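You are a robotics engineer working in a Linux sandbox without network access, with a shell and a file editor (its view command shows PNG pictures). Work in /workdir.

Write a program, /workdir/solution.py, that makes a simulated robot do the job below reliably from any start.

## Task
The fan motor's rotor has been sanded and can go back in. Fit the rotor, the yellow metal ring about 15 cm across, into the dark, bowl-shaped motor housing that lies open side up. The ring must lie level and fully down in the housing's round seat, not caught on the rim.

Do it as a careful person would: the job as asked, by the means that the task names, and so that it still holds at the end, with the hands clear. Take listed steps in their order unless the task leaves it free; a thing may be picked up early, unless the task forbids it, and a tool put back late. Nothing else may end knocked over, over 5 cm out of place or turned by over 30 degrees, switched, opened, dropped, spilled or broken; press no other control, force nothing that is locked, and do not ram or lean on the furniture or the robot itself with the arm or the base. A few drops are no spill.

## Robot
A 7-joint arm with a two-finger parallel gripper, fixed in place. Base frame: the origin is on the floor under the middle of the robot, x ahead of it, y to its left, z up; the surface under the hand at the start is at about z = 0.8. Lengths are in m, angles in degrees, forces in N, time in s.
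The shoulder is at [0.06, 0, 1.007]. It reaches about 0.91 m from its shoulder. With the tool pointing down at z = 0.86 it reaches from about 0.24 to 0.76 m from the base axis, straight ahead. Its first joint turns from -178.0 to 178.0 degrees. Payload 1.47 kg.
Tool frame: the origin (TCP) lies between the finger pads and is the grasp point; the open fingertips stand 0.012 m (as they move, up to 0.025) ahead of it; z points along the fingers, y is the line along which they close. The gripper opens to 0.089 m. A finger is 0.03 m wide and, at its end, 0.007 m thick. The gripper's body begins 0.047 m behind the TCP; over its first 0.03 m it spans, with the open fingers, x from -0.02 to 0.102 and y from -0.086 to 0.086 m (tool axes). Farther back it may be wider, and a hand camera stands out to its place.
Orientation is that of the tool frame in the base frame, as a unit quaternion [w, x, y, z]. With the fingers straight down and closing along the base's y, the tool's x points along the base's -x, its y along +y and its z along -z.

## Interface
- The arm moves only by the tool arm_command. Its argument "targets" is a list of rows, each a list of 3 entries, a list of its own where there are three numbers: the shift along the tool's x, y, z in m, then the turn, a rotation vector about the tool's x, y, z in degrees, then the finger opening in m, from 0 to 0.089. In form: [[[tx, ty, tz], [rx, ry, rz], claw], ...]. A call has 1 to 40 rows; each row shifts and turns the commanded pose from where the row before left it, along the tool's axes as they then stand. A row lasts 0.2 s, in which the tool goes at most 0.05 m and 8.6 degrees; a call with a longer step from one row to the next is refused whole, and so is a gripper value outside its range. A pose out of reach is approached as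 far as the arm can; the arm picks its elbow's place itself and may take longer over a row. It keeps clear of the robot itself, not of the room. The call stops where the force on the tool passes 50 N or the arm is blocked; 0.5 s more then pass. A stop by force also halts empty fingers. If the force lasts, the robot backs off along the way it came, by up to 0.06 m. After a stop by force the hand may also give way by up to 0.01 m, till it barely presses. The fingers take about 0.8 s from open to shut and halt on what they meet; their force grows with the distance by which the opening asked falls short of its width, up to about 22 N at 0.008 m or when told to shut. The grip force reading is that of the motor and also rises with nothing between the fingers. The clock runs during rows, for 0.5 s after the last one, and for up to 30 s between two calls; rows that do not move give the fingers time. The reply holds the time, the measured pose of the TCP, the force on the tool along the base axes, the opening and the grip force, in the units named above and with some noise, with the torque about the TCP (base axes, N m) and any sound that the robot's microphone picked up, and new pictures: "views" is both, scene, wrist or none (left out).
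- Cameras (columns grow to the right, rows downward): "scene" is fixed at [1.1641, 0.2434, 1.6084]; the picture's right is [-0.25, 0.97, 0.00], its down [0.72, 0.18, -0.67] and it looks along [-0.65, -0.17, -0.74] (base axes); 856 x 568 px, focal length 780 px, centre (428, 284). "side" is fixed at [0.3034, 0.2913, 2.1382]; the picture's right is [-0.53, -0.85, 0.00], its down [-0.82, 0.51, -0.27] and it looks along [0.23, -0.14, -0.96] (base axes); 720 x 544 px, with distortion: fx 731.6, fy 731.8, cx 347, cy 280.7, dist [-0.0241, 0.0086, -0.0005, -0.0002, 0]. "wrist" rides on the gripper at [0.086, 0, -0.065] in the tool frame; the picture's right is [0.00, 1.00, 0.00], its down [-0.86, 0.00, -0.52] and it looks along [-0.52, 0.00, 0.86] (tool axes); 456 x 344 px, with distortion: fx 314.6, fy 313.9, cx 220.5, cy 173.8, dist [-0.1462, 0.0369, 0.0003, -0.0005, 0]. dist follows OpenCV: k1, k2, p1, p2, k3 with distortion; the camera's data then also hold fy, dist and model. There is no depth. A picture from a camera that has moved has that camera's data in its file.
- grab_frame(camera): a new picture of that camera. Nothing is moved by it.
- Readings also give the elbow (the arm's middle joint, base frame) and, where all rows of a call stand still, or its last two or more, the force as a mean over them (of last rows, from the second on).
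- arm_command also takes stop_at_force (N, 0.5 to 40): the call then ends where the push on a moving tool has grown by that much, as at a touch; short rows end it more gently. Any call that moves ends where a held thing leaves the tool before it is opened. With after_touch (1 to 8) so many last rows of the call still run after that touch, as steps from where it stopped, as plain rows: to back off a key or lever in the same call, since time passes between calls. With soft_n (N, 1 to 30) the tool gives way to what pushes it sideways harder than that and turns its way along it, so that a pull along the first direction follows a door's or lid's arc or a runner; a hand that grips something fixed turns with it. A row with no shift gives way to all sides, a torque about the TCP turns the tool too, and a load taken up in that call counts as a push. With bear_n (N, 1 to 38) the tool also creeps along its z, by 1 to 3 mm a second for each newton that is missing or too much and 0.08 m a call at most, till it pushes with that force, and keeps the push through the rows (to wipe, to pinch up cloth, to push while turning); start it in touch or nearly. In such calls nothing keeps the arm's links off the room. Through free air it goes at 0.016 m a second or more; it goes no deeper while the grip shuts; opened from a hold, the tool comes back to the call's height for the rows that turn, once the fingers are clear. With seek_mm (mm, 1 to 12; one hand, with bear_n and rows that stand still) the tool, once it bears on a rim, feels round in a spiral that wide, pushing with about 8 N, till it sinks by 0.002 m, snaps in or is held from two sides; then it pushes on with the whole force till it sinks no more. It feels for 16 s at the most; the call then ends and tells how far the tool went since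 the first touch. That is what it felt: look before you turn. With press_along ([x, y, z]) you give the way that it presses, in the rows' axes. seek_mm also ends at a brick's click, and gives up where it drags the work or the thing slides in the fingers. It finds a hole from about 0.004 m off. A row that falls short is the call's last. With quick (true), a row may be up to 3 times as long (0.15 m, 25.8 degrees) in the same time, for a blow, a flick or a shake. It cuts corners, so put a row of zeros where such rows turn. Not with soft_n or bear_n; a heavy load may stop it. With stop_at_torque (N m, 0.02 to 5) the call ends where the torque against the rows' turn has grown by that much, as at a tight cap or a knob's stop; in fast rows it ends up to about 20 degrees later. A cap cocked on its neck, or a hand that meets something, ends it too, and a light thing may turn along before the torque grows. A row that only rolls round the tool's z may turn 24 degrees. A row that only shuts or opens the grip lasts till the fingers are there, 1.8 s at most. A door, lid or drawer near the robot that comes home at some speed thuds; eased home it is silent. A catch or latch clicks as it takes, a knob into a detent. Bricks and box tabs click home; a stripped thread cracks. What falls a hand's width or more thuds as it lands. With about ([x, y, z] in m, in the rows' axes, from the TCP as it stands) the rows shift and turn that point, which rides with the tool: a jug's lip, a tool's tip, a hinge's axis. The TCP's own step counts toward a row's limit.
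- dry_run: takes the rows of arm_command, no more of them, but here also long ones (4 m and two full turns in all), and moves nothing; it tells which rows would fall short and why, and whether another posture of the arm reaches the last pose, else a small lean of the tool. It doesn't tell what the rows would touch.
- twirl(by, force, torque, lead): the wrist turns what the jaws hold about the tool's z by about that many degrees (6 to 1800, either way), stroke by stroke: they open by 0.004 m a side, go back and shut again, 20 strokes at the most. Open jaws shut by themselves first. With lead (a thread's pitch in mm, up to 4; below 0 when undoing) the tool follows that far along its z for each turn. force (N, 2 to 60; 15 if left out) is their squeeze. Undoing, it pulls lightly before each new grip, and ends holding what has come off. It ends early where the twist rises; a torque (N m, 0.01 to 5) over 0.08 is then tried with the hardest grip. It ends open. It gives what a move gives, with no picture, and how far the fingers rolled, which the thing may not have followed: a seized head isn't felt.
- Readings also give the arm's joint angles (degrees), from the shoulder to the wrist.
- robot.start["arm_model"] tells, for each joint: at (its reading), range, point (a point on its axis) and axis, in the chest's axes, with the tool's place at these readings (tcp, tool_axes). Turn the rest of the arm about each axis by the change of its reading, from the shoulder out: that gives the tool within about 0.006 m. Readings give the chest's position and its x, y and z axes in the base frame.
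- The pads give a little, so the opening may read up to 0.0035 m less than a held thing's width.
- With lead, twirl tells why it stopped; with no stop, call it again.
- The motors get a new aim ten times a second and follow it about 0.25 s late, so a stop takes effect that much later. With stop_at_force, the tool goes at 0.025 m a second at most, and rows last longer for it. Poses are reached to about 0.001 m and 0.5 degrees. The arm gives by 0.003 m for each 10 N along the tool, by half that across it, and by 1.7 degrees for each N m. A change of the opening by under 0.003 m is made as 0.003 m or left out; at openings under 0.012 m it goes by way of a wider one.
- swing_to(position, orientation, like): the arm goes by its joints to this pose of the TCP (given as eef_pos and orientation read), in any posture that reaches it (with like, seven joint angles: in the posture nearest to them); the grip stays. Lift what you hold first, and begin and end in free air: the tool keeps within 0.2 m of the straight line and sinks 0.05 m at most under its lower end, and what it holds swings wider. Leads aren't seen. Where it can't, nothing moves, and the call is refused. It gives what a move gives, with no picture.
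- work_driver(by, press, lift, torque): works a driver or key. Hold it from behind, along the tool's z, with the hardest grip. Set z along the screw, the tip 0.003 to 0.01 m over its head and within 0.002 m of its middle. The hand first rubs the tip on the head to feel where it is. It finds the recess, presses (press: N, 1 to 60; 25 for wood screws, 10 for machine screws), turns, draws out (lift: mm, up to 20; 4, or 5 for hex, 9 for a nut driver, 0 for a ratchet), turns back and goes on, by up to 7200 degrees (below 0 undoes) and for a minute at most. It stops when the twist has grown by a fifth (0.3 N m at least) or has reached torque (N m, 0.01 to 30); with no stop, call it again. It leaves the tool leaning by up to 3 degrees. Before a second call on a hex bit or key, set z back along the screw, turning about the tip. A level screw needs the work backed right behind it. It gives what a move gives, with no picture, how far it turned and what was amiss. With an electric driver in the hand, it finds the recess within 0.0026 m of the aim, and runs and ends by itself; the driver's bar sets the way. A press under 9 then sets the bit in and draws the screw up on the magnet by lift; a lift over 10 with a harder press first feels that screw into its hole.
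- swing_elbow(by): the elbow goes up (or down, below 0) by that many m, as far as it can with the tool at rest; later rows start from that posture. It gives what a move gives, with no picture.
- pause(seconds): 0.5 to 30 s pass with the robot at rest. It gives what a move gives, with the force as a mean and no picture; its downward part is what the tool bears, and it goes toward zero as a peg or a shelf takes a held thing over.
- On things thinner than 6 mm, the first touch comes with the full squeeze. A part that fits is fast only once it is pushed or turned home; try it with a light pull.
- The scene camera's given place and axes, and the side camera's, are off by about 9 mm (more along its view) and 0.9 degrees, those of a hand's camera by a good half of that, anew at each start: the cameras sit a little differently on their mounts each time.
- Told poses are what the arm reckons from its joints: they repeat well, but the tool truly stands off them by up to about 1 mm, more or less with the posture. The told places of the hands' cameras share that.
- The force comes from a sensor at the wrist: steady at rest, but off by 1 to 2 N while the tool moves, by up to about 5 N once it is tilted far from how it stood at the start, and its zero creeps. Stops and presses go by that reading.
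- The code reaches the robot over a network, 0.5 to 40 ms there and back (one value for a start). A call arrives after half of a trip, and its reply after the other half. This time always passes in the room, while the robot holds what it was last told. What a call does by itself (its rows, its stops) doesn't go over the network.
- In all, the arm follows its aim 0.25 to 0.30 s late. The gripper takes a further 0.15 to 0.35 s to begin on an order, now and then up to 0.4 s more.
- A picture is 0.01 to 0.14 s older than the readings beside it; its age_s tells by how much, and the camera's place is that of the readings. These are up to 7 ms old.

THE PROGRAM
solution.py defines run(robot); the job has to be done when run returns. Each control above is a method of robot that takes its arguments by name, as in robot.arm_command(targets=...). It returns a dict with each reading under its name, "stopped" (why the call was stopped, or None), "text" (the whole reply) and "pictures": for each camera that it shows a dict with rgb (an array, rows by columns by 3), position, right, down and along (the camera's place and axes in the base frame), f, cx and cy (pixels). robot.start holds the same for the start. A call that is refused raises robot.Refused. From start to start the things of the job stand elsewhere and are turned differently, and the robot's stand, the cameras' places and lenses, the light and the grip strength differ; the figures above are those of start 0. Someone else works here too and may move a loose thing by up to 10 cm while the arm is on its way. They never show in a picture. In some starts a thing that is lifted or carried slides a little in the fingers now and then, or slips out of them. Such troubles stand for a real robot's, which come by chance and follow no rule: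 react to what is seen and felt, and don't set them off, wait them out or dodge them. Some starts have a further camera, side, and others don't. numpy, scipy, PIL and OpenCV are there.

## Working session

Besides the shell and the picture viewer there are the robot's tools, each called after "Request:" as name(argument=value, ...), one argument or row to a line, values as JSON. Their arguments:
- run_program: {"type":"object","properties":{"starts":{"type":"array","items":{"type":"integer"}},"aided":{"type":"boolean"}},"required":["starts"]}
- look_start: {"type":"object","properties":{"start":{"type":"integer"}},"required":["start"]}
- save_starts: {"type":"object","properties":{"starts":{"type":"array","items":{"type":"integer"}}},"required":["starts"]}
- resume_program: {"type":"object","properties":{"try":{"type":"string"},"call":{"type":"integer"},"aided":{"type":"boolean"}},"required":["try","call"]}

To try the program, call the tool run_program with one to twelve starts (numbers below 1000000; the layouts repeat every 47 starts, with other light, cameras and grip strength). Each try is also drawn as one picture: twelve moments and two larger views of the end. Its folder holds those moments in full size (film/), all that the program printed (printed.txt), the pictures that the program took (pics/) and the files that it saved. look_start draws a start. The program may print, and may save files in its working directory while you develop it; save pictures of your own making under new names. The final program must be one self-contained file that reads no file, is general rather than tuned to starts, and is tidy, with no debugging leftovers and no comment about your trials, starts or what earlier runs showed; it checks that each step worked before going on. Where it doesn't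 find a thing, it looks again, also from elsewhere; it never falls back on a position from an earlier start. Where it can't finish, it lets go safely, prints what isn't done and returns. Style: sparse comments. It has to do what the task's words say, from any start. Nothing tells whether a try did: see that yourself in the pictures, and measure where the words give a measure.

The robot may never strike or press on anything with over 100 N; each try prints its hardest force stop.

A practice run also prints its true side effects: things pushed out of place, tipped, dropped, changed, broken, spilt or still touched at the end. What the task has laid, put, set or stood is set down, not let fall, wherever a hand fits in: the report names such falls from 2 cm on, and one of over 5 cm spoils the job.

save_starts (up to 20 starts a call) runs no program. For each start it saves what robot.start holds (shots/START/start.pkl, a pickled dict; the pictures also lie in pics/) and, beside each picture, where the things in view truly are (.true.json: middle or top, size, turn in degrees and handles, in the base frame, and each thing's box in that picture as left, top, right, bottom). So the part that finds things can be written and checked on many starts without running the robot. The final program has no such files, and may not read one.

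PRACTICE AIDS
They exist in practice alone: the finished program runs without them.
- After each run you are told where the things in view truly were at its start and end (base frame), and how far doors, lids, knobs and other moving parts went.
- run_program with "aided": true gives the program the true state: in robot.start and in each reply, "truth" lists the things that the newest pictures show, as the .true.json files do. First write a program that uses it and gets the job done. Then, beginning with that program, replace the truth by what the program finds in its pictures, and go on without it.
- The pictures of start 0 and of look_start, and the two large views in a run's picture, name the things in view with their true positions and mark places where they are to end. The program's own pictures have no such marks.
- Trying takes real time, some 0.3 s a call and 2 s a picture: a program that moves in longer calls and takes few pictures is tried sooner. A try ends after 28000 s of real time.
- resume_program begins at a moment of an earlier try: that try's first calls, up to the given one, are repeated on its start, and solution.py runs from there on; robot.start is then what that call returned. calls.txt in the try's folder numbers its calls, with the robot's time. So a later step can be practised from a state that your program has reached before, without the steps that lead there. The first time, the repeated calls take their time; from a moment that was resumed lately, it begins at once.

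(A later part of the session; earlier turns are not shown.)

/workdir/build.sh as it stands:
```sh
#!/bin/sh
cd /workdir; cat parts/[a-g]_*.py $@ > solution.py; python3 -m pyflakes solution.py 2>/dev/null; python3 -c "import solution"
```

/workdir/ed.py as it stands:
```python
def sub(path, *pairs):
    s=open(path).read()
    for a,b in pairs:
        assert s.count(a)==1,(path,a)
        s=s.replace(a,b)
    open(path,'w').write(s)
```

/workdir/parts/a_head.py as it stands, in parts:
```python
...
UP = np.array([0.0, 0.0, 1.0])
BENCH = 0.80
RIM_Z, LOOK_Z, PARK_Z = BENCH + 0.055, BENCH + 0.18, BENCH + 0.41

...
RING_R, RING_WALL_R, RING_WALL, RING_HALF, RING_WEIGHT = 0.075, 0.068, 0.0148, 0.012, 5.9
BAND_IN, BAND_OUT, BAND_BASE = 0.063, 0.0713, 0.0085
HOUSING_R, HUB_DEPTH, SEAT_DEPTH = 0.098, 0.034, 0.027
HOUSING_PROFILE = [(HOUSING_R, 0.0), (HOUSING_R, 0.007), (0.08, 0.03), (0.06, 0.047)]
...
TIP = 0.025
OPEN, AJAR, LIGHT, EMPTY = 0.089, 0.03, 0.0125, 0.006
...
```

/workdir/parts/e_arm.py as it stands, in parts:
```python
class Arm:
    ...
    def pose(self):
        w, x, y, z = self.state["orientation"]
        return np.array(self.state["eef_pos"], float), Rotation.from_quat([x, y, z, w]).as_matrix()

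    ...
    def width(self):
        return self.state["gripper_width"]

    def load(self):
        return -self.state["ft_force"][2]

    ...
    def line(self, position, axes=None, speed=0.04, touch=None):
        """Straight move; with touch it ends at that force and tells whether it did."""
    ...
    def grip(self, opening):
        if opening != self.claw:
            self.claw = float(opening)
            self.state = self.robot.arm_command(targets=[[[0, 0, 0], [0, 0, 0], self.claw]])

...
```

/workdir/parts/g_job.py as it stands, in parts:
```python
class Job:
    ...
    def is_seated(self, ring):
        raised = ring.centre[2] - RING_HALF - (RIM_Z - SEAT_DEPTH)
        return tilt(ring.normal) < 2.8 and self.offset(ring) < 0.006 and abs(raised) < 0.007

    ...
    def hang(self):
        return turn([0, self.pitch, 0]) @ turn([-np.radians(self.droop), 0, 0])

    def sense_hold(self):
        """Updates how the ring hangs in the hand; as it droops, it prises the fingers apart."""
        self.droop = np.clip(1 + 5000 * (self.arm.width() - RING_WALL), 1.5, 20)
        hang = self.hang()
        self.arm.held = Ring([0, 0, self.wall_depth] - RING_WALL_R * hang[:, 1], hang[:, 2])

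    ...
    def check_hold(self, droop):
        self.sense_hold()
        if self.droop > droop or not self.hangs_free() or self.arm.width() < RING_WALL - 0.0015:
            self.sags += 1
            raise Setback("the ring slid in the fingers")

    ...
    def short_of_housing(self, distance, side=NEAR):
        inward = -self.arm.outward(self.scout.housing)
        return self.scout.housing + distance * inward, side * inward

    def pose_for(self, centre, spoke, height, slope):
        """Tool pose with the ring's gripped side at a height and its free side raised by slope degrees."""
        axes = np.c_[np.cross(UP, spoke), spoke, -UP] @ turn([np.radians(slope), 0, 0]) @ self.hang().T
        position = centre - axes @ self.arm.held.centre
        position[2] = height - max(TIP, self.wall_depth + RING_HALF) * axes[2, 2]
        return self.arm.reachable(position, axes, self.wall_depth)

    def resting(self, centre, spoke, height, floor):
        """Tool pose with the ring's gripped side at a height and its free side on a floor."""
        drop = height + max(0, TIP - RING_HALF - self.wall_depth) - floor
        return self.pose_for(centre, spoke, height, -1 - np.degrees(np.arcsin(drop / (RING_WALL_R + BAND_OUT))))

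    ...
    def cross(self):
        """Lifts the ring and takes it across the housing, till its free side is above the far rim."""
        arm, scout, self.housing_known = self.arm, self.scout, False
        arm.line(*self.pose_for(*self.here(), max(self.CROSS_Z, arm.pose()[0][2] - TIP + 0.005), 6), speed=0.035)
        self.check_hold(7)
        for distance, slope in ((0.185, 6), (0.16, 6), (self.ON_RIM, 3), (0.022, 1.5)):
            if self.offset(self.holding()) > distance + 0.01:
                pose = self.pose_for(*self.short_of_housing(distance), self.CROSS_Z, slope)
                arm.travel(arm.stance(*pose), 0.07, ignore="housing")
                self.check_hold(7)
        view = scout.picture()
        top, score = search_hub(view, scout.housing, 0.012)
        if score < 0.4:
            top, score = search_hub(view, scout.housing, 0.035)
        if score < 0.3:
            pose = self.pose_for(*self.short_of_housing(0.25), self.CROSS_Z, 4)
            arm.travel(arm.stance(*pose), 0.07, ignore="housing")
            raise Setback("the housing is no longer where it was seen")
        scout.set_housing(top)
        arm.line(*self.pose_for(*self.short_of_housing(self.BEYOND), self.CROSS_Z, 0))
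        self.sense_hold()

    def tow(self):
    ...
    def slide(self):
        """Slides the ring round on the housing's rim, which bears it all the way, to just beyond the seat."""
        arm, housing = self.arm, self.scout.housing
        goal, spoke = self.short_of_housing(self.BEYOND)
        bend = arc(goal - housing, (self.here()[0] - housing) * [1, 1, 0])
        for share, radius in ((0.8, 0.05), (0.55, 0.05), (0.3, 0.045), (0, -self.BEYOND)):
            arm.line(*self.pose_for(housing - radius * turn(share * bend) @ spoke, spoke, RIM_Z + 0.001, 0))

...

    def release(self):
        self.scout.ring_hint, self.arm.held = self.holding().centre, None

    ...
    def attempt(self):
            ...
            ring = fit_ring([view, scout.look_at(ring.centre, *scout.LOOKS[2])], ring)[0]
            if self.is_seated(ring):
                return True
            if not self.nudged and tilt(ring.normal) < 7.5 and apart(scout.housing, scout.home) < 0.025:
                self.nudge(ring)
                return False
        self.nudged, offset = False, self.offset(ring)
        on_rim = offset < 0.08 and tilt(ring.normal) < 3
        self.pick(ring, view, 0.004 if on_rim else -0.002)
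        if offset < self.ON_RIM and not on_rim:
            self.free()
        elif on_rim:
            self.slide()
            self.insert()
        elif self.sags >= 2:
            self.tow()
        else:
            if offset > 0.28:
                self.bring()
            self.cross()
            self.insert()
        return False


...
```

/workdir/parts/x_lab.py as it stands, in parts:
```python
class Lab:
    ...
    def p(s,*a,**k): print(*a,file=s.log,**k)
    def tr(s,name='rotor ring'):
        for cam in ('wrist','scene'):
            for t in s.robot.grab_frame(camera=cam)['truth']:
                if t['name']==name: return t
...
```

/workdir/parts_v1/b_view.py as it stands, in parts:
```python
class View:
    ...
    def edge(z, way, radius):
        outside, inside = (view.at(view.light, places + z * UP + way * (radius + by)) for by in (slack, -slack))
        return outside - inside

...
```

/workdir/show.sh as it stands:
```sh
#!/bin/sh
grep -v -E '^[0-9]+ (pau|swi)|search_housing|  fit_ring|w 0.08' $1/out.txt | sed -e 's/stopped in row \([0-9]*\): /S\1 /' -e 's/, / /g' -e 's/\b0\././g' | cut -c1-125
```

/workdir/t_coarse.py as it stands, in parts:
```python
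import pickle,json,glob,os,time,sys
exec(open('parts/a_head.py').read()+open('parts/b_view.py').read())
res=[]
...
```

```bash
cd /workdir && cat parts/x_trace.py parts/x_loop.py parts/x_lab.py parts/x_push.py; echo ------; sed -n '/def insert/,/def release\|def let_go\|def set_down/p' parts_v1/g_job.py; ls runs | tail -30
```

```text
_run = run
QUIET = True
def run(robot):
    import sys, time, functools, pickle
    out = open('out.txt', 'w', buffering=1)
    np.set_printoptions(suppress=True, precision=4, linewidth=200)
    def fmt(x):
        if isinstance(x, Ring): return f'Ring({x.centre} t{tilt(x.normal):.1f})'
        if isinstance(x, (tuple, list)): return '(' + ' '.join(fmt(y) for y in x) + ')'
        if isinstance(x, np.ndarray): return str(x) if x.ndim == 1 else f'lean{tilt(-x[:, 2]):.1f}'
        if isinstance(x, (float, np.floating)): return f'{x:.3f}'
        if isinstance(x, (View, Job, Scout, Arm)): return '.'
        return str(x)
    S = {}
    def wrapf(f, args=False):
        def g(*a, **k):
            t = time.process_time()
            if args: print('>', f.__name__, fmt(a[1:]), file=out)
            try: r = f(*a, **k)
            except Setback as e:
                print('!', f.__name__, e, file=out); raise
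            if not args: print('  ', f.__name__, fmt(r), f'{time.process_time() - t:.1f}s', file=out)
            return r
        return g
    G = globals()
    for n in ('search_housing', 'search_hub', 'search_post', 'measure_ring', 'fit_ring', 'calibrate'): G[n] = wrapf(G[n])
    Job.choose_grasp = wrapf(Job.choose_grasp)
    for n in ('pick', 'bring', 'cross', 'insert', 'let_go', 'nudge', 'tow', 'free', 'slide'): setattr(Job, n, wrapf(getattr(Job, n), True))
    Scout.look_at = wrapf(Scout.look_at, True)
    class P:
        n = 0
        def __getattr__(s, name):
            f = getattr(robot, name)
            if name not in ('arm_command', 'pause', 'swing_to', 'grab_frame'): return f
            def g(**k):
                r = f(**k); P.n += 1
                if name == 'grab_frame':
                    T = {t['name']: t for t in r.get('truth') or []}
                    print(P.n, 'pic', k['camera'], *[(T[n]['centre'], T[n].get('tilt')) for n in ('rotor ring', 'dark motor housing') if n in T], file=out)
                else: print(P.n, name[:3], r['time'], r['eef_pos'], 'F', r['ft_force'], 'T', r['ft_torque'], 'w', r['gripper_width'], 'J3', round(r['joint angles'][2]), r['stopped'] or '', file=out)
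                return r
            return g
    if QUIET: sys.stdout = out
    _run(P())


def _run(robot):
    job = Job(robot); arm = job.arm; job.sags = SAGS
    log = open('log.txt', 'w', buffering=1); steps = []
    rng = np.random.default_rng(SEED + int(abs(robot.start['eef_pos'][0]) * 1e4))
    def note(f):
        def g(*a): steps.append(f[0]); return f[1](*a)
        return g
    for n in ('bring', 'cross', 'tow', 'free', 'slide', 'insert', 'nudge'): setattr(job, n, note((n, getattr(job, n))))
    release = job.release; left = [DROPS]
    def maybe():
        if steps[-1] == 'insert':
            steps.append('[%s]' % truth()[:-18])
            if left[0]:
                left[0] -= 1; steps.append('DROP')
                c, s = job.short_of_housing(0); d = rng.uniform(0.004, 0.02 if SAGS == 0 else 0.007) * heading(rng.uniform(0, 6.3))
                arm.line(*job.pose_for(c, s, job.CROSS_Z, 0)); arm.line(*job.pose_for(c + d, s, job.CROSS_Z, 0), touch=1.5, speed=0.01)
                release(); arm.grip(0.026); raise Setback('')
        release()
    job.release = maybe
    def truth():
        T = {t['name']: t for t in robot.grab_frame(camera='wrist')['truth']}
        r, h = T.get('rotor ring'), T.get('dark motor housing')
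        if r and h:
            d = np.array(r['centre']) - h['centre']; o = arm.outward(np.array(h['centre']))
            return 'e %.0f l %.0f z %.0f t %d | H %.0f %.0f y%3.0f' % (1e3 * d @ o, 1e3 * d @ np.cross(UP, o), r['centre'][2] * 1e3 - 840, r['tilt'], *(np.abs(h['centre']) * 1e3)[:2], h['yaw']) + ' '
        return ''
    for _ in range(ROUNDS):
        for step in (job.attempt, job.let_go):
            try:
                if step(): print('SEATED', truth(), file=log); return
            except (Setback, robot.Refused) as e: steps.append('!' + str(e)[4:26]); print('Setback', e)
        print(*steps, '=>', truth(), file=log); steps.clear()
SAGS, DROPS, ROUNDS, SEED = 2, 3, 20, 0


class Lab:
    def __init__(s, robot, housing, post):
        np.set_printoptions(suppress=True, precision=3, linewidth=200)
        s.log=open('log.txt','w',buffering=1); s.robot=robot
        s.j=j=Job(robot); s.a=j.arm
        j.scout.set_housing(np.r_[housing,.855]); j.scout.home=j.scout.housing; j.scout.set_post(np.r_[post,.8],.004)
        s.a.claw=0.0 if s.a.width()<0.025 else AJAR
        if 0.01<s.a.width()<0.025: j.wall_depth=0.014; j.sense_hold()
    def p(s,*a,**k): print(*a,file=s.log,**k)
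    def tr(s,name='rotor ring'):
        for cam in ('wrist','scene'):
            for t in s.robot.grab_frame(camera=cam)['truth']:
                if t['name']==name: return t
    def rep(s,tag=''):
        a=s.a; p,R=a.pose(); t=s.tr()
        s.p(tag,p,'lean%.0f'%tilt(-R[:,2]),'w%.1f'%(a.width()*1e3),'F',np.array(a.state['ft_force'])@R,'M',np.array(a.state['ft_torque'])@R,'ring',(np.array(t['centre'])-p)@R,t['tilt'])
    def pick(s):
        a,j=s.a,s.j; a.held=None; a.grip(AJAR); a.rise(0.035)
        ring=Ring(s.tr()['centre']); p,A,b=j.choose_grasp(ring)
        a.travel(a.stance(p+0.035*UP,A)); a.line(p+b*UP,A,speed=0.02); a.grip(0); j.wall_depth,j.pitch=0.013+b,0; j.sense_hold()

def run(robot):
    L=Lab(robot,[.575,.341],[.576,.025]); j,a=L.j,L.a
    def rep(t):
        h=L.tr('dark motor housing'); r=L.tr(); d=(np.array(r['centre'])-h['centre'])*1e3; p,R=a.pose()
        L.p(t,p*1e3,'F',np.array(a.state['ft_force'])@np.c_[-inw,right,UP],'e %.1f r %.1f'%(-d@inw,d@right),r['centre'][2],r['tilt'],h['centre'],h['tilt'])
    H,inw=j.short_of_housing(0); right=np.cross(UP,inw); rep('start')
    C=np.array(L.tr()['centre']); spoke=unit((C-L.tr('dark motor housing')['centre'])*[1,1,0])
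    spoke=-spoke; ax=np.c_[np.cross(UP,spoke),spoke,-UP]; top=H+0.076*spoke+TIP*UP
    a.grip(0.065); a.travel(a.stance(*a.reachable(top+0.04*UP,ax)))
    a.line(*a.reachable(top-0.02*UP,ax),speed=0.015,touch=3); rep('down')
    a.grip(0.0125); rep('pinch'); L.p(a.width(),a.state['finger_force'])
    a.grip(0.065); rep('open')
    a.rise(0.04); rep('up')
------
    def insert(self):
        """Dips the ring's free side into the seat, rests the fingers on the rim and lets the ring settle."""
        arm, scout = self.arm, self.scout
        view = scout.picture()
        top, score = search_hub(view, scout.housing, 0.012)
        if score < 0.4:
            top, score = search_hub(view, scout.housing, 0.035)
        if score < 0.3:
            arm.travel(arm.stance(*self.pose_for(*self.short_of_housing(0.25), self.CROSS_Z, 4)), 0.07, "housing")
            raise Setback("the housing is no longer where it was seen")
        scout.set_housing(top)
        dip = -np.degrees((SEAT_DEPTH - 0.004 + max(0, TIP - RING_HALF - self.wall_depth)) / (2 * BAND_OUT))
        arm.line(*self.pose_for(*self.short_of_housing(-0.001), RIM_Z + 0.007, 0), speed=0.028)
        self.check_hold(8)
        arm.line(*self.pose_for(*self.short_of_housing(-0.0005), RIM_Z + 0.003, dip), speed=0.016)
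        # With the free side snug against the seat's wall, the gripped side clears its edge.
        snug = self.short_of_housing(-0.003 if tilt(self.holding().normal) > 6 else -0.0005)
        arm.line(*self.pose_for(*snug, RIM_Z + 0.002, dip), speed=0.008)
        arm.line(*self.pose_for(*snug, RIM_Z - 0.008, dip), speed=0.005, touch=2)
        scout.ring_hint, arm.held = self.holding().centre, None
        arm.grip(arm.width() - 0.0025)

    def set_down(self):
018_start26
019_start26
020_start106
020_start107
020_start108
020_start109
020_start110
020_start111
020_start112
020_start113
020_start261
020_start308
021_start112
022_start112
023_start112
024_start112
025_start111
025_start112
026_start111
027_start112
028_start112
029_start110
029_start112
029_start261
030_start110
030_start112
030_start261
031_start112
032_start112
033_start112
```

```bash
cd /workdir && cat runs/030_start261/log.txt; ./show.sh runs/030_start261 | grep -A14 '> insert' | cut -c1-120 | head -70; cat runs/030_start110/log.txt; ./show.sh runs/030_start110 | grep -A12 '> insert' | cut -c1-120 | head -30
```

```text
tow => e -58 l 0 z 27 t 0 | H 588 577 y  0 
slide insert [e -2 l 1 z 14 t 15] DROP ! => e -14 l -1 z 10 t 23 | H 590 581 y -1 
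free => e -40 l 1 z 28 t 17 | H 584 575 y -2 
free => e -57 l -1 z 27 t 0 | H 584 575 y -2 
slide insert [e -1 l -1 z 15 t 13] DROP ! => e -11 l -2 z 9 t 19 | H 585 578 y -3 
free => e -50 l 2 z 27 t 0 | H 580 575 y -4 
slide insert [e 5 l -0 z 19 t 1] DROP ! => e -1 l 3 z 7 t 6 | H 580 575 y -5 
nudge => e -2 l -1 z 0 t 0 | H 578 574 y -4 
SEATED e -2 l -1 z 0 t 0 | H 578 574 y -4 
> insert ()
65 arm 132.6 [.5432 -.5328 .8901] F [-.3 -.4 -6.3] T [.35 .27 -.03] w .0148 J3 -5 
66 arm 133.9 [.545 -.5335 .8912] F [-.2 -.4 -3.8] T [.13 .14 .01] w .018 J3 -5 
67 arm 134.9 [.5431 -.5316 .8881] F [.7 -.4 -3.6] T [.04 .04 .07] w .018 J3 -5 
68 arm 135.9 [.5409 -.5296 .8877] F [.1 -.2 -4.2] T [.12 .08 .0] w .018 J3 -5 
69 arm 136.9 [.5412 -.53 .8875] F [-.1 -.7 -4.1] T [.06 .09 -.06] w .018 J3 -5 
70 arm 137.8 [.543 -.5314 .8882] F [-2.1 2.4 -3.0] T [.16 .12 .02] w .018 J3 -5 
71 arm 138.9 [.5436 -.5316 .8884] F [-.8 .1 -3.8] T [.13 .14 .0] w .018 J3 -5 S3 the force on the tool changed by as muc
72 pic wrist ([.59 -.578 .854] 15) ([.591 -.58 .827] 0)
73 arm 139.9 [.5398 -.5273 .896] F [.5 1.0 -4.6] T [.2 .19 .1] w .0192 J3 -5 
74 arm 141.2 [.5374 -.5274 .8969] F [.4 .9 -4.1] T [.22 .21 .07] w .0196 J3 -5 S3 the force on the tool changed by as mu
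75 arm 143.2 [.5367 -.5273 .8953] F [-.2 -.2 -.1] T [.03 -.02 .01] w .026 J3 -5 
! insert 
Setback 
> let_go ()
--
> insert ()
145 arm 243.4 [.5405 -.5302 .8889] F [.2 -.3 -5.9] T [.32 .31 .01] w .0148 J3 -6 
146 arm 244.7 [.5412 -.5309 .8897] F [.1 -.7 -4.1] T [.14 .1 -.02] w .0172 J3 -6 
147 arm 245.7 [.5391 -.5289 .8866] F [.5 -.4 -4.3] T [.16 .1 .03] w .0176 J3 -6 
148 arm 246.7 [.5385 -.53 .8864] F [.5 -.8 -3.8] T [.05 .06 -.02] w .0176 J3 -6 
149 arm 247.6 [.5377 -.5274 .8867] F [.4 -.7 -3.5] T [.02 .1 -.02] w .0176 J3 -6 
150 arm 248.6 [.5384 -.5295 .8858] F [-.4 .8 -3.8] T [.16 .17 .05] w .0176 J3 -7 
151 arm 249.6 [.5385 -.5294 .8871] F [-.1 .6 -3.6] T [.14 .12 .05] w .0176 J3 -7 S2 the force on the tool changed by as 
152 pic wrist ([.584 -.578 .855] 13) ([.586 -.578 .827] 0)
153 arm 250.6 [.5365 -.5251 .8951] F [1.2 .8 -4.2] T [.2 .17 .12] w .0192 J3 -6 
154 arm 251.7 [.5348 -.5249 .8956] F [1.0 1.4 -4.3] T [.23 .19 .12] w .0192 J3 -7 S3 the force on the tool changed by as
155 arm 253.0 [.535 -.5265 .8959] F [.2 -.3 .0] T [.03 .04 -.01] w .026 J3 -7 
! insert 
Setback 
> let_go ()
--
> insert ()
202 arm 321.0 [.5363 -.5298 .89] F [.2 -.1 -5.4] T [.29 .29 .01] w .0148 J3 -9 
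203 arm 321.9 [.5351 -.5288 .8862] F [.3 .0 -5.9] T [.28 .32 .01] w .0148 J3 -9 
204 arm 322.9 [.5359 -.5297 .8865] F [.2 -.5 -5.5] T [.31 .28 .0] w .0148 J3 -9 
205 arm 325.7 [.5362 -.53 .8753] F [.2 -.4 -5.4] T [.32 .29 .0] w .0148 J3 -9 
206 pic wrist ([.583 -.579 .859] 1) ([.58 -.575 .827] 0)
207 arm 326.9 [.5315 -.5255 .8955] F [.5 -.7 -5.6] T [.34 .33 .01] w .0148 J3 -9 
208 arm 328.3 [.5373 -.5278 .8959] F [-.1 -.3 -6.0] T [.32 .27 -.01] w .0148 J3 -9 
209 arm 329.8 [.5394 -.5288 .8962] F [.0 -.1 .1] T [-.01 .0 .01] w .0256 J3 -9 
! insert 
Setback 
> let_go ()
210 arm 331.7 [.5371 -.528 .8952] F [.3 .0 -.2] T [.0 .04 -.01] w .0296 J3 -9 
211 arm 333.3 [.536 -.5265 .936] F [-.1 .0 -.1] T [.0 -.01 -.01] w .0296 J3 -9 
212 arm 334.3 [.5339 -.5245 .9505] F [.2 .0 -.1] T [-.01 .02 .0] w .0296 J3 -9 
tow !ring slipped out of th => 
tow => e -55 l -1 z 27 t 0 | H 438 577 y  0 
slide insert [e 2 l -1 z 12 t 10] DROP ! => e -11 l -1 z 8 t 17 | H 440 580 y  0 
free => e -53 l -0 z 27 t 0 | H 438 578 y  0 
slide insert [e 3 l -2 z 16 t 12] DROP ! => e -13 l -2 z 9 t 21 | H 439 580 y  0 
free => e -11 l -1 z 8 t 17 | H 436 576 y -1 
free => e -54 l -1 z 27 t 0 | H 434 575 y -1 
slide insert [e 5 l -1 z 20 t 7] DROP ! => e -9 l -0 z 7 t 13 | H 434 576 y -2 
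free => e -50 l 0 z 27 t 0 | H 433 575 y -2 
slide insert [e 2 l -0 z 20 t 9] => e 1 l 1 z 0 t 0 | H 434 576 y -2 
SEATED e 1 l 1 z 0 t 0 | H 434 576 y -2 
> insert ()
87 arm 171.3 [.4042 -.5262 .8893] F [.3 .2 -4.8] T [.16 .16 .01] w .0153 J3 -6 
88 arm 172.6 [.4039 -.5269 .889] F [.6 -.4 -1.9] T [-.14 -.13 .03] w .0143 J3 -6 
89 arm 173.6 [.402 -.5241 .8845] F [-.9 1.2 -3.0] T [.1 .09 -.02] w .015 J3 -6 
90 arm 174.9 [.4047 -.5269 .8879] F [-.1 .2 -4.7] T [.17 .12 -.01] w .015 J3 -6 
91 arm 177.1 [.4039 -.5268 .8823] F [.3 .7 -3.5] T [.02 .08 .02] w .0143 J3 -6 S8 the force on the tool changed by as mu
92 pic wrist ([.439 -.58 .852] 10) ([.439 -.578 .827] 0)
93 arm 178.6 [.3992 -.5181 .897] F [-1.1 1.5 -3.9] T [.25 .1 .04] w .0173 J3 -7 
94 arm 179.6 [.3992 -.5178 .8971] F [-.5 1.6 -3.7] T [.2 .08 .04] w .0167 J3 -7 S2 the force on the tool changed by as m
95 arm 181.3 [.3991 -.5188 .897] F [-.3 .2 .2] T [-.04 -.06 .0] w .0255 J3 -7 
! insert 
Setback 
> let_go ()
--
> insert ()
142 arm 249.1 [.4036 -.5276 .8874] F [-.4 .4 -5.7] T [.26 .16 .01] w .0153 J3 -8 
143 arm 250.5 [.4042 -.5268 .8863] F [.0 .7 -5.2] T [.2 .2 .01] w .0153 J3 -8 
144 arm 251.4 [.4044 -.5287 .8862] F [-1.2 3.3 -3.9] T [.26 .2 .04] w .0153 J3 -8 
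145 arm 252.5 [.4043 -.5288 .8853] F [-.1 .6 -5.4] T [.2 .18 .01] w .0153 J3 -8 S3 the force on the tool changed by as m
146 pic wrist ([.439 -.582 .856] 12) ([.439 -.579 .827] 0)
147 arm 254.1 [.3993 -.5209 .8958] F [.2 .1 -5.5] T [.32 .2 .05] w .019 J3 -10 
148 arm 255.1 [.4 -.521 .8959] F [-.2 .4 -5.2] T [.28 .16 .01] w .019 J3 -10 S2 the force on the tool changed by as much
149 arm 256.6 [.3994 -.5209 .8967] F [-2.1 2.7 -.4] T [.04 .03 .04] w .0265 J3 -10 
! insert 
Setback 
> let_go ()
150 arm 257.9 [.3994 -.5218 .8954] F [-.7 1.3 -.9] T [-.06 -.02 .01] w .0296 J3 -10 
--
> insert ()
220 arm 365.1 [.402 -.5254 .8899] F [-.3 .5 -5.1] T [.18 .15 .0] w .0156 J3 -7 
```

```bash
cd /workdir && ./show.sh runs/030_start261 | grep -B8 -A6 '> slide' | head -16; cat > parts/x_push.py <<'E'

def run(robot):
    L=Lab(robot,[.588,-.577],[.275,-.576]); j,a=L.j,L.a
    def rep(t):
        h=L.tr('dark motor housing'); r=L.tr(); d=(np.array(r['centre'])-h['centre'])*1e3; p,R=a.pose()
        L.p(t,p*1e3,'lean%.1f'%np.degrees(-R[:,2]@inw),'w',a.width(),a.state['finger_force'],'F',np.array(a.state['ft_force'])@np.c_[-inw,right,UP],'e %.1f r %.1f'%(-d@inw,d@right),r['centre'][2],r['tilt'],h['centre'])
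    H,inw=j.short_of_housing(0); right=np.cross(UP,inw); rep('start')
    j.wall_depth=0.017; j.sense_hold()
    a.line(*j.resting(*j.short_of_housing(-0.008), RIM_Z-0.001, RIM_Z), speed=0.02); rep('a')
    a.grip(LIGHT); rep('light')
    for d in np.arange(-0.007,0.0005,0.001):
        a.line(*j.resting(*j.short_of_housing(d), RIM_Z-0.001, RIM_Z-0.022), speed=0.016); rep('%.0f'%(d*1e3))
E
./build.sh parts/x_lab.py parts/x_push.py
```

```text
   choose_grasp ([ .5006 -.4848  .8787] lean0.4 0) .1s
53 arm 114.0 [.5184 -.5401 1.0117] F [.1 -.4 .3] T [.08 .04 -.01] w .03 J3 -1 
54 arm 116.0 [.5008 -.4841 .9236] F [.0 -.2 .1] T [.03 .01 .0] w .03 J3 -5 
56 pic wrist ([.549 -.534 .867] 0) ([.588 -.577 .827] 0)
57 arm 118.7 [.5005 -.4843 .9113] F [.0 -.2 -.3] T [.03 .0 .01] w .03 J3 -5 
58 arm 121.3 [.5003 -.4841 .8882] F [.0 .0 -.3] T [.0 .01 .0] w .03 J3 -5 
59 arm 123.2 [.501 -.4851 .8826] F [.0 -.3 -.3] T [.04 .01 .02] w .03 J3 -5 
60 arm 124.4 [.5013 -.485 .8827] F [.9 -.2 -.2] T [-.02 .04 .09] w .0148 J3 -5 
> slide ()
61 arm 125.9 [.5341 -.4774 .8833] F [-.3 .0 -4.2] T [.23 .25 -.02] w .0148 J3 -5 
62 arm 127.7 [.5701 -.4885 .8877] F [.6 -.7 -6.2] T [.36 .33 -.02] w .0148 J3 -4 
63 arm 130.1 [.5834 -.5228 .8871] F [.0 -.2 -6.1] T [.34 .3 -.01] w .0148 J3 -5 
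64 arm 131.7 [.5474 -.5359 .8858] F [.0 -.4 -6.0] T [.34 .27 .0] w .0148 J3 -5 
> insert ()
65 arm 132.6 [.5432 -.5328 .8901] F [-.3 -.4 -6.3] T [.35 .27 -.03] w .0148 J3 -5 
--
```

Request:
resume_program(
  try="030_start261",
  call=64,
  aided=true,
)

```text
start 261: the program ran to its end; ended at 143 s after 32 calls; force stops 0; side effects: rotor is still touched; picture: runs/034_start261/film.png
truly, at the start (base frame, m): rotor ring middle [0.201, -0.787, 0.815], turned 0.0 degrees; rotor seat of the housing top [0.588, -0.576, 0.828], turned 0.0 degrees; steel pipe stand middle [0.275, -0.576, 0.953], turned 0.0 degrees; old dusting brush middle [0.045, -0.58, 0.806], turned -38.0 degrees; knotted cable stub middle [-0.015, -0.568, 0.804], turned 0.0 degrees; tangled white offcut middle [0.004, -0.605, 0.801], turned 0.0 degrees; capacitor lead middle [-0.018, -0.61, 0.806]; capacitor lead middle [-0.015, -0.617, 0.805]; old silver capacitor middle [-0.061, -0.619, 0.813], turned -69.0 degrees; torn foil wrapper middle [0.058, -0.716, 0.813], its own corners [[0.046, -0.757, 0.82], [0.097, -0.733, 0.806], [0.07, -0.676, 0.804], [0.019, -0.7, 0.816]], 100% lying open; black taped joint middle [0.347, -0.665, 0.809], turned -15.0 degrees; thin green wire middle [-0.154, -0.599, 0.801]
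truly, at the end (base frame, m): rotor ring middle [0.59, -0.575, 0.853], turned -167.0 degrees; rotor seat of the housing top [0.588, -0.577, 0.828], turned -1.0 degrees; dark motor housing middle [0.588, -0.577, 0.827], turned -1.0 degrees; old ball bearing middle [0.588, -0.577, 0.816], turned -1.0 degrees; tan oil bottle middle [0.535, -0.726, 0.859], turned 0.0 degrees; red nozzle cap middle [0.535, -0.726, 0.939], turned 0.0 degrees; red combination pliers middle [0.366, -0.693, 0.81], turned -148.0 degrees; jaw of the red combination pliers middle [0.384, -0.699, 0.81], turned to -0.0 degrees (shut 0.0, open 32.0); black taped joint middle [0.347, -0.665, 0.809], turned -15.0 degrees; steel pipe stand middle [0.275, -0.576, 0.953], turned 0.0 degrees; torn cardboard scrap middle [0.344, -0.748, 0.805], turned 0.0 degrees; small brass nut middle [0.608, -0.826, 0.802], turned 10.0 degrees; black stator lead middle [0.515, -0.845, 0.856]; white terminal link middle [0.626, -0.831, 0.801], turned -25.0 degrees; wound stator middle [0.533, -0.873, 0.872], turned -14.0 degrees; brown wire offcut middle [0.296, -0.774, 0.804], turned 0.0 degrees
truly, parts that move: jaw of the red combination pliers turns from 0 (shut) to 32 (open) degrees: -0 at the start, -0 to -0 on the way, -0 at the end; jaw of the old red pliers turns from 0 (shut) to 32 (open) degrees: 0 at the start, 0 to 0 on the way, 0 at the end
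```

```bash
cd /workdir && cat runs/034*/log.txt
```

```text
start [ 547.4 -535.8  885.9] lean3.8 w 0.0148 27.8 F [ 0.295  0.27  -6.   ] e 10.6 r 0.2 0.873 2 [0.588, -0.577, 0.827]
a [ 547.3 -532.4  882.7] lean2.7 w 0.0148 27.6 F [ 0.43   0.122 -6.1  ] e 7.0 r -1.7 0.868 1 [0.588, -0.577, 0.827]
light [ 548.2 -533.1  884.5] lean3.4 w 0.016 9.1 F [ 0.553 -0.308 -3.7  ] e 9.1 r -2.5 0.865 3 [0.588, -0.577, 0.827]
-7 [ 546.7 -532.8  882.5] lean2.9 w 0.0156 8.1 F [ 0.148  0.135 -3.6  ] e 7.7 r -1.1 0.864 2 [0.588, -0.577, 0.827]
-6 [ 546.1 -531.4  882.6] lean2.4 w 0.0164 10.9 F [-0.344  0.228 -3.7  ] e 5.6 r -1.7 0.859 6 [0.588, -0.577, 0.827]
-5 [ 546.2 -530.5  883.4] lean2.2 w 0.0164 10.6 F [ 0.645  0.184 -3.9  ] e 4.9 r -2.3 0.859 6 [0.588, -0.577, 0.827]
-4 [ 545.  -530.4  883.1] lean2.2 w 0.0164 10.6 F [ 0.848 -0.038 -3.9  ] e 4.2 r -1.6 0.859 6 [0.588, -0.577, 0.827]
-3 [ 544.5 -528.9  882. ] lean1.8 w 0.0164 10.0 F [ 0.86   0.245 -3.9  ] e 2.0 r -2.2 0.858 6 [0.588, -0.577, 0.827]
-2 [ 543.2 -528.9  882.3] lean1.6 w 0.0172 12.5 F [ 0.149  1.763 -4.5  ] e 0.6 r -2.2 0.853 11 [0.588, -0.577, 0.827]
-1 [ 543.2 -527.1  882.8] lean1.6 w 0.0172 12.3 F [-0.336  1.997 -4.1  ] e -0.1 r -2.8 0.854 11 [0.588, -0.577, 0.827]
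0 [ 543.  -527.5  883.3] lean1.7 w 0.0172 12.1 F [-0.331  0.51  -4.2  ] e -0.1 r -2.8 0.853 12 [0.588, -0.577, 0.827]
```

```bash
cd /workdir && python3 - <<'E'
from ed import sub
import re
s=open('parts/g_job.py').read()
a=s.index('    def insert(self):'); b=s.index('    def release(self):')
s=s[:a]+'''    def dips_in(self, position, axes):
        """Whether, at a tool pose, the ring's free side hangs below the seat's edge."""
        underside = self.arm.held.centre + self.hang() @ [0, -BAND_OUT, RING_HALF]
        return (position + axes @ underside)[2] < SEAT_Z + 0.007

    def insert(self, distance):
        """Draws the ring back from beyond the seat till its free side sinks in, then lets the gripped side in."""
        arm = self.arm

        def dipped(distance, tips=RIM_Z + 0.002, floor=SEAT_Z + 0.005):
            height = tips - max(0, self.wall_depth + RING_HALF - TIP)
            return self.resting(*self.short_of_housing(distance), height, floor)

        # Where the reach keeps the hand from leaning with the ring, a light grip lets the ring tip by itself.
        hinged = not self.dips_in(*dipped(distance))
        distance = min(distance, -0.0045) if hinged else distance
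        arm.line(*dipped(distance - 0.0015, RIM_Z + 0.005, RIM_Z - 0.005), speed=0.025)
        arm.grip(LIGHT if hinged else 0)
        for distance in np.arange(distance, 0.002, 0.001):
            arm.line(*dipped(distance), speed=0.016)
            if hinged:
                self.sense_hold()
            if self.dips_in(*arm.pose()) if hinged else arm.load() - self.tare > 0.5 * RING_WEIGHT:
                break
        # With the free side snug against the seat's wall, the gripped side clears its edge.
        arm.line(*dipped(distance - 0.002), speed=0.008)
        arm.line(*dipped(distance - 0.002, RIM_Z - 0.006), speed=0.006, touch=5)
        self.release()
        arm.grip(LIGHT)

'''+s[b:]
s=s.replace('RIM_Z - SEAT_DEPTH','SEAT_Z').replace('(SEAT_Z)','SEAT_Z')
open('parts/g_job.py','w').write(s)
sub('parts/a_head.py',('RIM_Z, LOOK_Z, PARK_Z = BENCH + 0.055,','SEAT_Z, RIM_Z, LOOK_Z, PARK_Z = BENCH + 0.028, BENCH + 0.055,'),('HOUSING_R, HUB_DEPTH, SEAT_DEPTH = 0.098, 0.034, 0.027','HOUSING_R, HUB_DEPTH = 0.098, 0.034'))
sub('parts/g_job.py',('''        arm.line(*self.pose_for(*self.short_of_housing(self.BEYOND), self.CROSS_Z, 0))
        self.sense_hold()
''','''        self.check_hold(8)
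'''),
('"""Lifts the ring and takes it across the housing, till its free side is above the far rim."""','"""Lifts the ring over the housing, and places the housing anew from there."""'),
('''            self.slide()
            self.insert()''','''            self.slide()
            self.insert(-0.0045)'''),
('''            self.cross()
            self.insert()''','''            self.cross()
            self.insert(-0.0015)'''),
('0.004 if on_rim','0.007 if on_rim'))
E
grep -n SEAT_ parts/[a-g]*.py | cut -c1-140
sed -i 's/^SAGS, DROPS, ROUNDS, SEED = .*/SAGS, DROPS, ROUNDS, SEED = 0, 0, 20, 0/' parts/x_loop.py; ./build.sh parts/x_trace.py parts/x_loop.py
```

```text
parts/a_head.py:13:SEAT_Z, RIM_Z, LOOK_Z, PARK_Z = BENCH + 0.028, BENCH + 0.055, BENCH + 0.18, BENCH + 0.41
parts/g_job.py:18:        raised = ring.centre[2] - RING_HALF - SEAT_Z
parts/g_job.py:23:        return np.select([radii < RING_R, radii < HOUSING_R + 0.004], [SEAT_Z, RIM_Z], BENCH)
parts/g_job.py:223:        return (position + axes @ underside)[2] < SEAT_Z + 0.007
parts/g_job.py:229:        def dipped(distance, tips=RIM_Z + 0.002, floor=SEAT_Z + 0.005):
```

Request:
run_program(
  starts=[100,101,102,110,112,261],
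  aided=true,
)

```text
start 100: the program ran to its end; ended at 209 s after 124 calls; force stops 0; side effects: none; picture: runs/035_start100/film.png
truly, at the start (base frame, m): rotor ring middle [0.787, -0.049, 0.815], turned 90.0 degrees; rotor seat of the housing top [0.576, 0.338, 0.828], turned 90.0 degrees; steel pipe stand middle [0.576, 0.025, 0.953], turned 90.0 degrees; dark motor housing middle [0.576, 0.338, 0.827], turned 90.0 degrees; old ball bearing middle [0.576, 0.338, 0.816], turned 90.0 degrees; red nozzle cap middle [0.726, 0.285, 0.939], turned 90.0 degrees; black taped joint middle [0.665, 0.097, 0.809], turned 75.0 degrees; red combination pliers middle [0.693, 0.117, 0.81], turned -58.0 degrees; tan oil bottle middle [0.726, 0.285, 0.859], turned 90.0 degrees; jaw of the red combination pliers middle [0.699, 0.134, 0.81], turned to -0.0 degrees (shut 0.0, open 32.0)
truly, at the end (base frame, m): rotor ring middle [0.59, 0.348, 0.84], turned 93.0 degrees; rotor seat of the housing top [0.589, 0.346, 0.828], turned 88.0 degrees; red nozzle cap middle [0.726, 0.285, 0.939], turned 90.0 degrees; tan oil bottle middle [0.726, 0.285, 0.859], turned 90.0 degrees; dark motor housing middle [0.589, 0.346, 0.827], turned 88.0 degrees; old ball bearing middle [0.589, 0.346, 0.816], turned 88.0 degrees; steel pipe stand middle [0.576, 0.025, 0.953], turned 90.0 degrees; jaw of the red combination pliers middle [0.699, 0.134, 0.81], turned to -0.0 degrees (shut 0.0, open 32.0); red combination pliers middle [0.693, 0.117, 0.81], turned -58.0 degrees; blue bottle cap middle [0.886, 0.385, 1.052], turned 90.0 degrees; black taped joint middle [0.665, 0.097, 0.809], turned 75.0 degrees; black stator lead middle [0.845, 0.265, 0.856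]; torn cardboard scrap middle [0.748, 0.094, 0.805], turned 90.0 degrees; dark grey water bottle middle [0.886, 0.385, 0.929], turned 90.0 degrees; wound stator middle [0.873, 0.283, 0.872], turned 76.0 degrees; white terminal link middle [0.831, 0.377, 0.801], turned 65.0 degrees
truly, parts that move: jaw of the red combination pliers turns from 0 (shut) to 32 (open) degrees: -0 at the start, -0 to -0 on the way, -0 at the end; jaw of the old red pliers turns from 0 (shut) to 32 (open) degrees: 0 at the start, 0 to 0 on the way, 0 at the end

start 101: the program ran to its end; ended at 122 s after 66 calls; force stops 0; side effects: none; picture: runs/035_start101/film.png
truly, at the start (base frame, m): rotor ring middle [0.051, -0.787, 0.815], turned 0.0 degrees; rotor seat of the housing top [0.438, -0.576, 0.828], turned 0.0 degrees; steel pipe stand middle [0.125, -0.576, 0.953], turned 0.0 degrees; dark motor housing middle [0.438, -0.576, 0.827], turned 0.0 degrees; old ball bearing middle [0.438, -0.576, 0.816], turned 0.0 degrees; red nozzle cap middle [0.385, -0.726, 0.939], turned 0.0 degrees
truly, at the end (base frame, m): rotor ring middle [0.438, -0.577, 0.84], turned 4.0 degrees; rotor seat of the housing top [0.438, -0.576, 0.828], turned 0.0 degrees; red nozzle cap middle [0.385, -0.726, 0.939], turned 0.0 degrees; dark motor housing middle [0.438, -0.576, 0.827], turned 0.0 degrees; tan oil bottle middle [0.385, -0.726, 0.859], turned 0.0 degrees; steel pipe stand middle [0.125, -0.576, 0.953], turned 0.0 degrees; old ball bearing middle [0.438, -0.576, 0.816], turned 0.0 degrees; red combination pliers middle [0.216, -0.693, 0.81], turned -148.0 degrees; jaw of the red combination pliers middle [0.234, -0.699, 0.81], turned to 0.0 degrees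 (shut 0.0, open 32.0); black taped joint middle [0.197, -0.665, 0.809], turned -15.0 degrees; white wire curl middle [0.204, -0.681, 0.804], turned 0.0 degrees; blue bottle cap middle [0.485, -0.887, 1.052], turned 0.0 degrees; black stator lead middle [0.365, -0.845, 0.856]; torn cardboard scrap middle [0.194, -0.748, 0.805], turned 0.0 degrees; dark grey water bottle middle [0.485, -0.887, 0.929], turned 0.0 degrees; wound stator middle [0.383, -0.873, 0.872], turned -14.0 degrees
truly, parts that move: jaw of the red combination pliers turns from 0 (shut) to 32 (open) degrees: -0 at the start, -0 to -0 on the way, 0 at the end; jaw of the old red pliers turns from 0 (shut) to 32 (open) degrees: 0 at the start, 0 to 0 on the way, 0 at the end

start 102: the program ran to its end; ended at 122 s after 68 calls; force stops 0; side effects: none; picture: runs/035_start102/film.png
truly, at the start (base frame, m): rotor ring middle [0.001, -0.787, 0.815], turned 0.0 degrees; rotor seat of the housing top [0.388, -0.576, 0.828], turned 0.0 degrees; steel pipe stand middle [0.075, -0.576, 0.953], turned 0.0 degrees; old dusting brush middle [-0.155, -0.58, 0.806], turned -38.0 degrees; black taped joint middle [0.147, -0.665, 0.809], turned -15.0 degrees; knotted cable stub middle [-0.215, -0.568, 0.804], turned 0.0 degrees; red combination pliers middle [0.166, -0.693, 0.81], turned -148.0 degrees; yellow wire offcut middle [-0.212, -0.59, 0.801], turned 0.0 degrees; capacitor lead middle [-0.218, -0.61, 0.806]; jaw of the red combination pliers middle [0.184, -0.699, 0.81], turned to -0.0 degrees (shut 0.0, open 32.0)
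truly, at the end (base frame, m): rotor ring middle [0.386, -0.563, 0.84], turned 4.0 degrees; rotor seat of the housing top [0.384, -0.562, 0.828], turned 3.0 degrees; red nozzle cap middle [0.335, -0.726, 0.939], turned 0.0 degrees; dark motor housing middle [0.384, -0.562, 0.827], turned 3.0 degrees; steel pipe stand middle [0.075, -0.576, 0.953], turned 0.0 degrees; old ball bearing middle [0.384, -0.562, 0.816], turned 3.0 degrees; tan oil bottle middle [0.335, -0.726, 0.859], turned 0.0 degrees; red combination pliers middle [0.166, -0.693, 0.81], turned -148.0 degrees; jaw of the red combination pliers middle [0.184, -0.699, 0.81], turned to -0.0 degrees (shut 0.0, open 32.0); black taped joint middle [0.147, -0.665, 0.809], turned -15.0 degrees; white wire curl middle [0.154, -0.681, 0.804], turned 0.0 degrees; blue bottle cap middle [0.435, -0.887, 1.052], turned 0.0 degrees; black stator lead middle [0.315, -0.845, 0.856]; torn cardboard scrap middle [0.144, -0.748, 0.805], turned 0.0 degrees; dark grey water bottle middle [0.435, -0.887, 0.929], turned 0.0 degrees; wound stator middle [0.333, -0.873, 0.872], turned -14.0 degrees
truly, parts that move: jaw of the red combination pliers turns from 0 (shut) to 32 (open) degrees: -0 at the start, -0 to -0 on the way, -0 at the end; jaw of the old red pliers turns from 0 (shut) to 32 (open) degrees: 0 at the start, 0 to 0 on the way, 0 at the end

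start 110: the program ran to its end; ended at 455 s after 282 calls; force stops 0; side effects: none; picture: runs/035_start110/film.png
truly, at the start (base frame, m): rotor ring middle [0.051, -0.787, 0.815], turned 0.0 degrees; rotor seat of the housing top [0.438, -0.576, 0.828], turned 0.0 degrees; dark motor housing middle [0.438, -0.576, 0.827], turned 0.0 degrees; old ball bearing middle [0.438, -0.576, 0.816], turned 0.0 degrees
truly, at the end (base frame, m): rotor ring middle [0.431, -0.579, 0.84], turned -140.0 degrees; rotor seat of the housing top [0.431, -0.577, 0.828], turned -6.0 degrees; red nozzle cap middle [0.385, -0.726, 0.939], turned 0.0 degrees; steel pipe stand middle [0.125, -0.575, 0.953], turned 0.0 degrees; tan oil bottle middle [0.385, -0.726, 0.859], turned 0.0 degrees; dark motor housing middle [0.431, -0.577, 0.827], turned -6.0 degrees; old ball bearing middle [0.431, -0.577, 0.816], turned -6.0 degrees; red combination pliers middle [0.216, -0.693, 0.81], turned -148.0 degrees; jaw of the red combination pliers middle [0.234, -0.699, 0.81], turned to 0.0 degrees (shut 0.0, open 32.0); black taped joint middle [0.197, -0.665, 0.809], turned -15.0 degrees; white wire curl middle [0.204, -0.68, 0.804], turned 0.0 degrees; blue bottle cap middle [0.485, -0.887, 1.052], turned 0.0 degrees; black stator lead middle [0.365, -0.845, 0.856]; torn cardboard scrap middle [0.194, -0.748, 0.805], turned 0.0 degrees; dark grey water bottle middle [0.485, -0.887, 0.929], turned 0.0 degrees; wound stator middle [0.383, -0.873, 0.872], turned -15.0 degrees
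truly, parts that move: jaw of the red combination pliers turns from 0 (shut) to 32 (open) degrees: -0 at the start, -0 to -0 on the way, 0 at the end; jaw of the old red pliers turns from 0 (shut) to 32 (open) degrees: 0 at the start, 0 to 0 on the way, 0 at the end

start 112: the program ran to its end; ended at 365 s after 218 calls; force stops 0; side effects: none; picture: runs/035_start112/film.png
truly, at the start (base frame, m): rotor ring middle [0.787, -0.049, 0.815], turned 90.0 degrees; rotor seat of the housing top [0.576, 0.338, 0.828], turned 90.0 degrees; steel pipe stand middle [0.576, 0.025, 0.953], turned 90.0 degrees; old dusting brush middle [0.58, -0.205, 0.806], turned 52.0 degrees; black taped joint middle [0.665, 0.097, 0.809], turned 75.0 degrees; white wire curl middle [0.681, 0.104, 0.804], turned 90.0 degrees; red combination pliers middle [0.693, 0.116, 0.81], turned -58.0 degrees; knotted cable stub middle [0.568, -0.265, 0.804], turned 90.0 degrees; tangled white offcut middle [0.605, -0.246, 0.801], turned 90.0 degrees; jaw of the red combination pliers middle [0.699, 0.134, 0.81], turned to -0.0 degrees (shut 0.0, open 32.0); yellow wire offcut middle [0.59, -0.262, 0.801], turned 90.0 degrees
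truly, at the end (base frame, m): rotor ring middle [0.583, 0.342, 0.84], turned -60.0 degrees; rotor seat of the housing top [0.582, 0.342, 0.828], turned 91.0 degrees; red nozzle cap middle [0.726, 0.285, 0.939], turned 90.0 degrees; tan oil bottle middle [0.726, 0.285, 0.859], turned 90.0 degrees; dark motor housing middle [0.582, 0.342, 0.827], turned 91.0 degrees; old ball bearing middle [0.582, 0.342, 0.816], turned 91.0 degrees; steel pipe stand middle [0.575, 0.025, 0.953], turned 90.0 degrees; red combination pliers middle [0.693, 0.116, 0.81], turned -58.0 degrees; jaw of the red combination pliers middle [0.699, 0.134, 0.81], turned to -0.0 degrees (shut 0.0, open 32.0); black taped joint middle [0.665, 0.097, 0.809], turned 75.0 degrees; white wire curl middle [0.68, 0.104, 0.804], turned 90.0 degrees; blue bottle cap middle [0.887, 0.385, 1.052], turned 90.0 degrees; black stator lead middle [0.845, 0.265, 0.856]; torn cardboard scrap middle [0.748, 0.094, 0.805], turned 90.0 degrees; dark grey water bottle middle [0.887, 0.385, 0.929], turned 90.0 degrees; wound stator middle [0.873, 0.283, 0.872], turned 75.0 degrees
truly, parts that move: jaw of the red combination pliers turns from 0 (shut) to 32 (open) degrees: -0 at the start, -0 to -0 on the way, -0 at the end; jaw of the old red pliers turns from 0 (shut) to 32 (open) degrees: 0 at the start, 0 to 0 on the way, 0 at the end

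start 261: the program ran to its end; ended at 122 s after 67 calls; force stops 0; side effects: none; picture: runs/035_start261/film.png
truly, at the start (base frame, m): rotor ring middle [0.201, -0.787, 0.815], turned 0.0 degrees; rotor seat of the housing top [0.588, -0.576, 0.828], turned 0.0 degrees; steel pipe stand middle [0.275, -0.576, 0.953], turned 0.0 degrees; old dusting brush middle [0.045, -0.58, 0.806], turned -38.0 degrees; knotted cable stub middle [-0.015, -0.568, 0.804], turned 0.0 degrees; tangled white offcut middle [0.004, -0.605, 0.801], turned 0.0 degrees; capacitor lead middle [-0.018, -0.61, 0.806]; capacitor lead middle [-0.015, -0.617, 0.805]; old silver capacitor middle [-0.061, -0.619, 0.813], turned -69.0 degrees; torn foil wrapper middle [0.058, -0.716, 0.813], its own corners [[0.046, -0.757, 0.82], [0.097, -0.733, 0.806], [0.07, -0.676, 0.804], [0.019, -0.7, 0.816]], 100% lying open; black taped joint middle [0.347, -0.665, 0.809], turned -15.0 degrees; thin green wire middle [-0.154, -0.599, 0.801]
truly, at the end (base frame, m): rotor ring middle [0.589, -0.58, 0.84], turned 12.0 degrees; rotor seat of the housing top [0.589, -0.579, 0.828], turned 0.0 degrees; red nozzle cap middle [0.535, -0.726, 0.939], turned 0.0 degrees; steel pipe stand middle [0.275, -0.576, 0.953], turned 0.0 degrees; tan oil bottle middle [0.535, -0.726, 0.859], turned 0.0 degrees; dark motor housing middle [0.589, -0.579, 0.827], turned 0.0 degrees; old ball bearing middle [0.589, -0.579, 0.816], turned 0.0 degrees; red combination pliers middle [0.366, -0.693, 0.81], turned -148.0 degrees; jaw of the red combination pliers middle [0.384, -0.699, 0.81], turned to -0.0 degrees (shut 0.0, open 32.0); black taped joint middle [0.347, -0.665, 0.809], turned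 -15.0 degrees; black stator lead middle [0.515, -0.845, 0.856]; blue bottle cap middle [0.635, -0.887, 1.052], turned 0.0 degrees; torn cardboard scrap middle [0.344, -0.748, 0.805], turned 0.0 degrees; wound stator middle [0.533, -0.873, 0.872], turned -14.0 degrees; dark grey water bottle middle [0.635, -0.887, 0.929], turned 0.0 degrees; red stator lead middle [0.502, -0.891, 0.863]
truly, parts that move: jaw of the red combination pliers turns from 0 (shut) to 32 (open) degrees: -0 at the start, -0 to -0 on the way, -0 at the end; jaw of the old red pliers turns from 0 (shut) to 32 (open) degrees: 0 at the start, 0 to 0 on the way, 0 at the end
```

```bash
cd /workdir && tail -n 30 runs/035*/log.txt
```

```text
==> runs/035_start100/log.txt <==
bring !ring slipped out of th => 
bring !ring slipped out of th => e -251 l -8 z -28 t 0 | H 576 338 y 90 
cross !ring slipped out of th => e -175 l 3 z -28 t 0 | H 587 345 y 88 
cross insert [e 3 l 1 z 15 t 7] => e 2 l 1 z 0 t 0 | H 589 346 y 88 
SEATED e 2 l 1 z 0 t 0 | H 589 346 y 88 

==> runs/035_start101/log.txt <==
bring cross insert [e 1 l 0 z 13 t 9] => e 1 l -1 z 0 t 0 | H 438 576 y  0 
SEATED e 1 l -1 z 0 t 0 | H 438 576 y  0 

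==> runs/035_start102/log.txt <==
bring cross insert [e 2 l 1 z 12 t 6] => e 2 l 1 z 0 t 0 | H 384 562 y  3 
SEATED e 2 l 1 z 0 t 0 | H 384 562 y  3 

==> runs/035_start110/log.txt <==
bring !ring slid in the finge => 
bring !ring slid in the finge => 
tow !ring slipped out of th => 
tow => e -55 l -1 z 27 t 0 | H 438 576 y  0 
slide insert [e -3 l -4 z 7 t 7] => e -3 l -4 z 7 t 7 | H 438 577 y -1 
free !ring slipped out of th => e -3 l -4 z 7 t 7 | H 429 573 y -4 
free !ring slipped out of th => e -3 l -5 z 7 t 9 | H 422 572 y -5 
free => e -7 l -9 z 9 t 20 | H 433 577 y -6 
free => e -50 l -27 z 27 t 0 | H 433 578 y -6 
slide insert [e 1 l -1 z 6 t 5] => e 2 l -1 z 0 t 0 | H 431 577 y -6 
SEATED e 2 l -1 z 0 t 0 | H 431 577 y -6 

==> runs/035_start112/log.txt <==
bring !ring slid in the finge => 
bring !ring slid in the finge => 
tow => e -54 l 2 z 27 t 0 | H 577 338 y 90 
slide insert !ring slipped out of th => e -1 l 3 z 6 t 5 | H 578 339 y 90 
nudge => e -1 l 3 z 6 t 5 | H 578 339 y 90 
free => e -5 l 10 z 9 t 19 | H 581 341 y 90 
free => e -35 l 41 z 27 t 0 | H 580 342 y 91 
slide insert [e 2 l -1 z 8 t 6] => e 1 l -1 z 0 t 0 | H 582 342 y 91 
SEATED e 1 l -1 z 0 t 0 | H 582 342 y 91 

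==> runs/035_start261/log.txt <==
bring cross insert [e 1 l -1 z 12 t 10] => e 1 l -1 z 0 t 0 | H 589 579 y  0 
SEATED e 1 l -1 z 0 t 0 | H 589 579 y  0 
```

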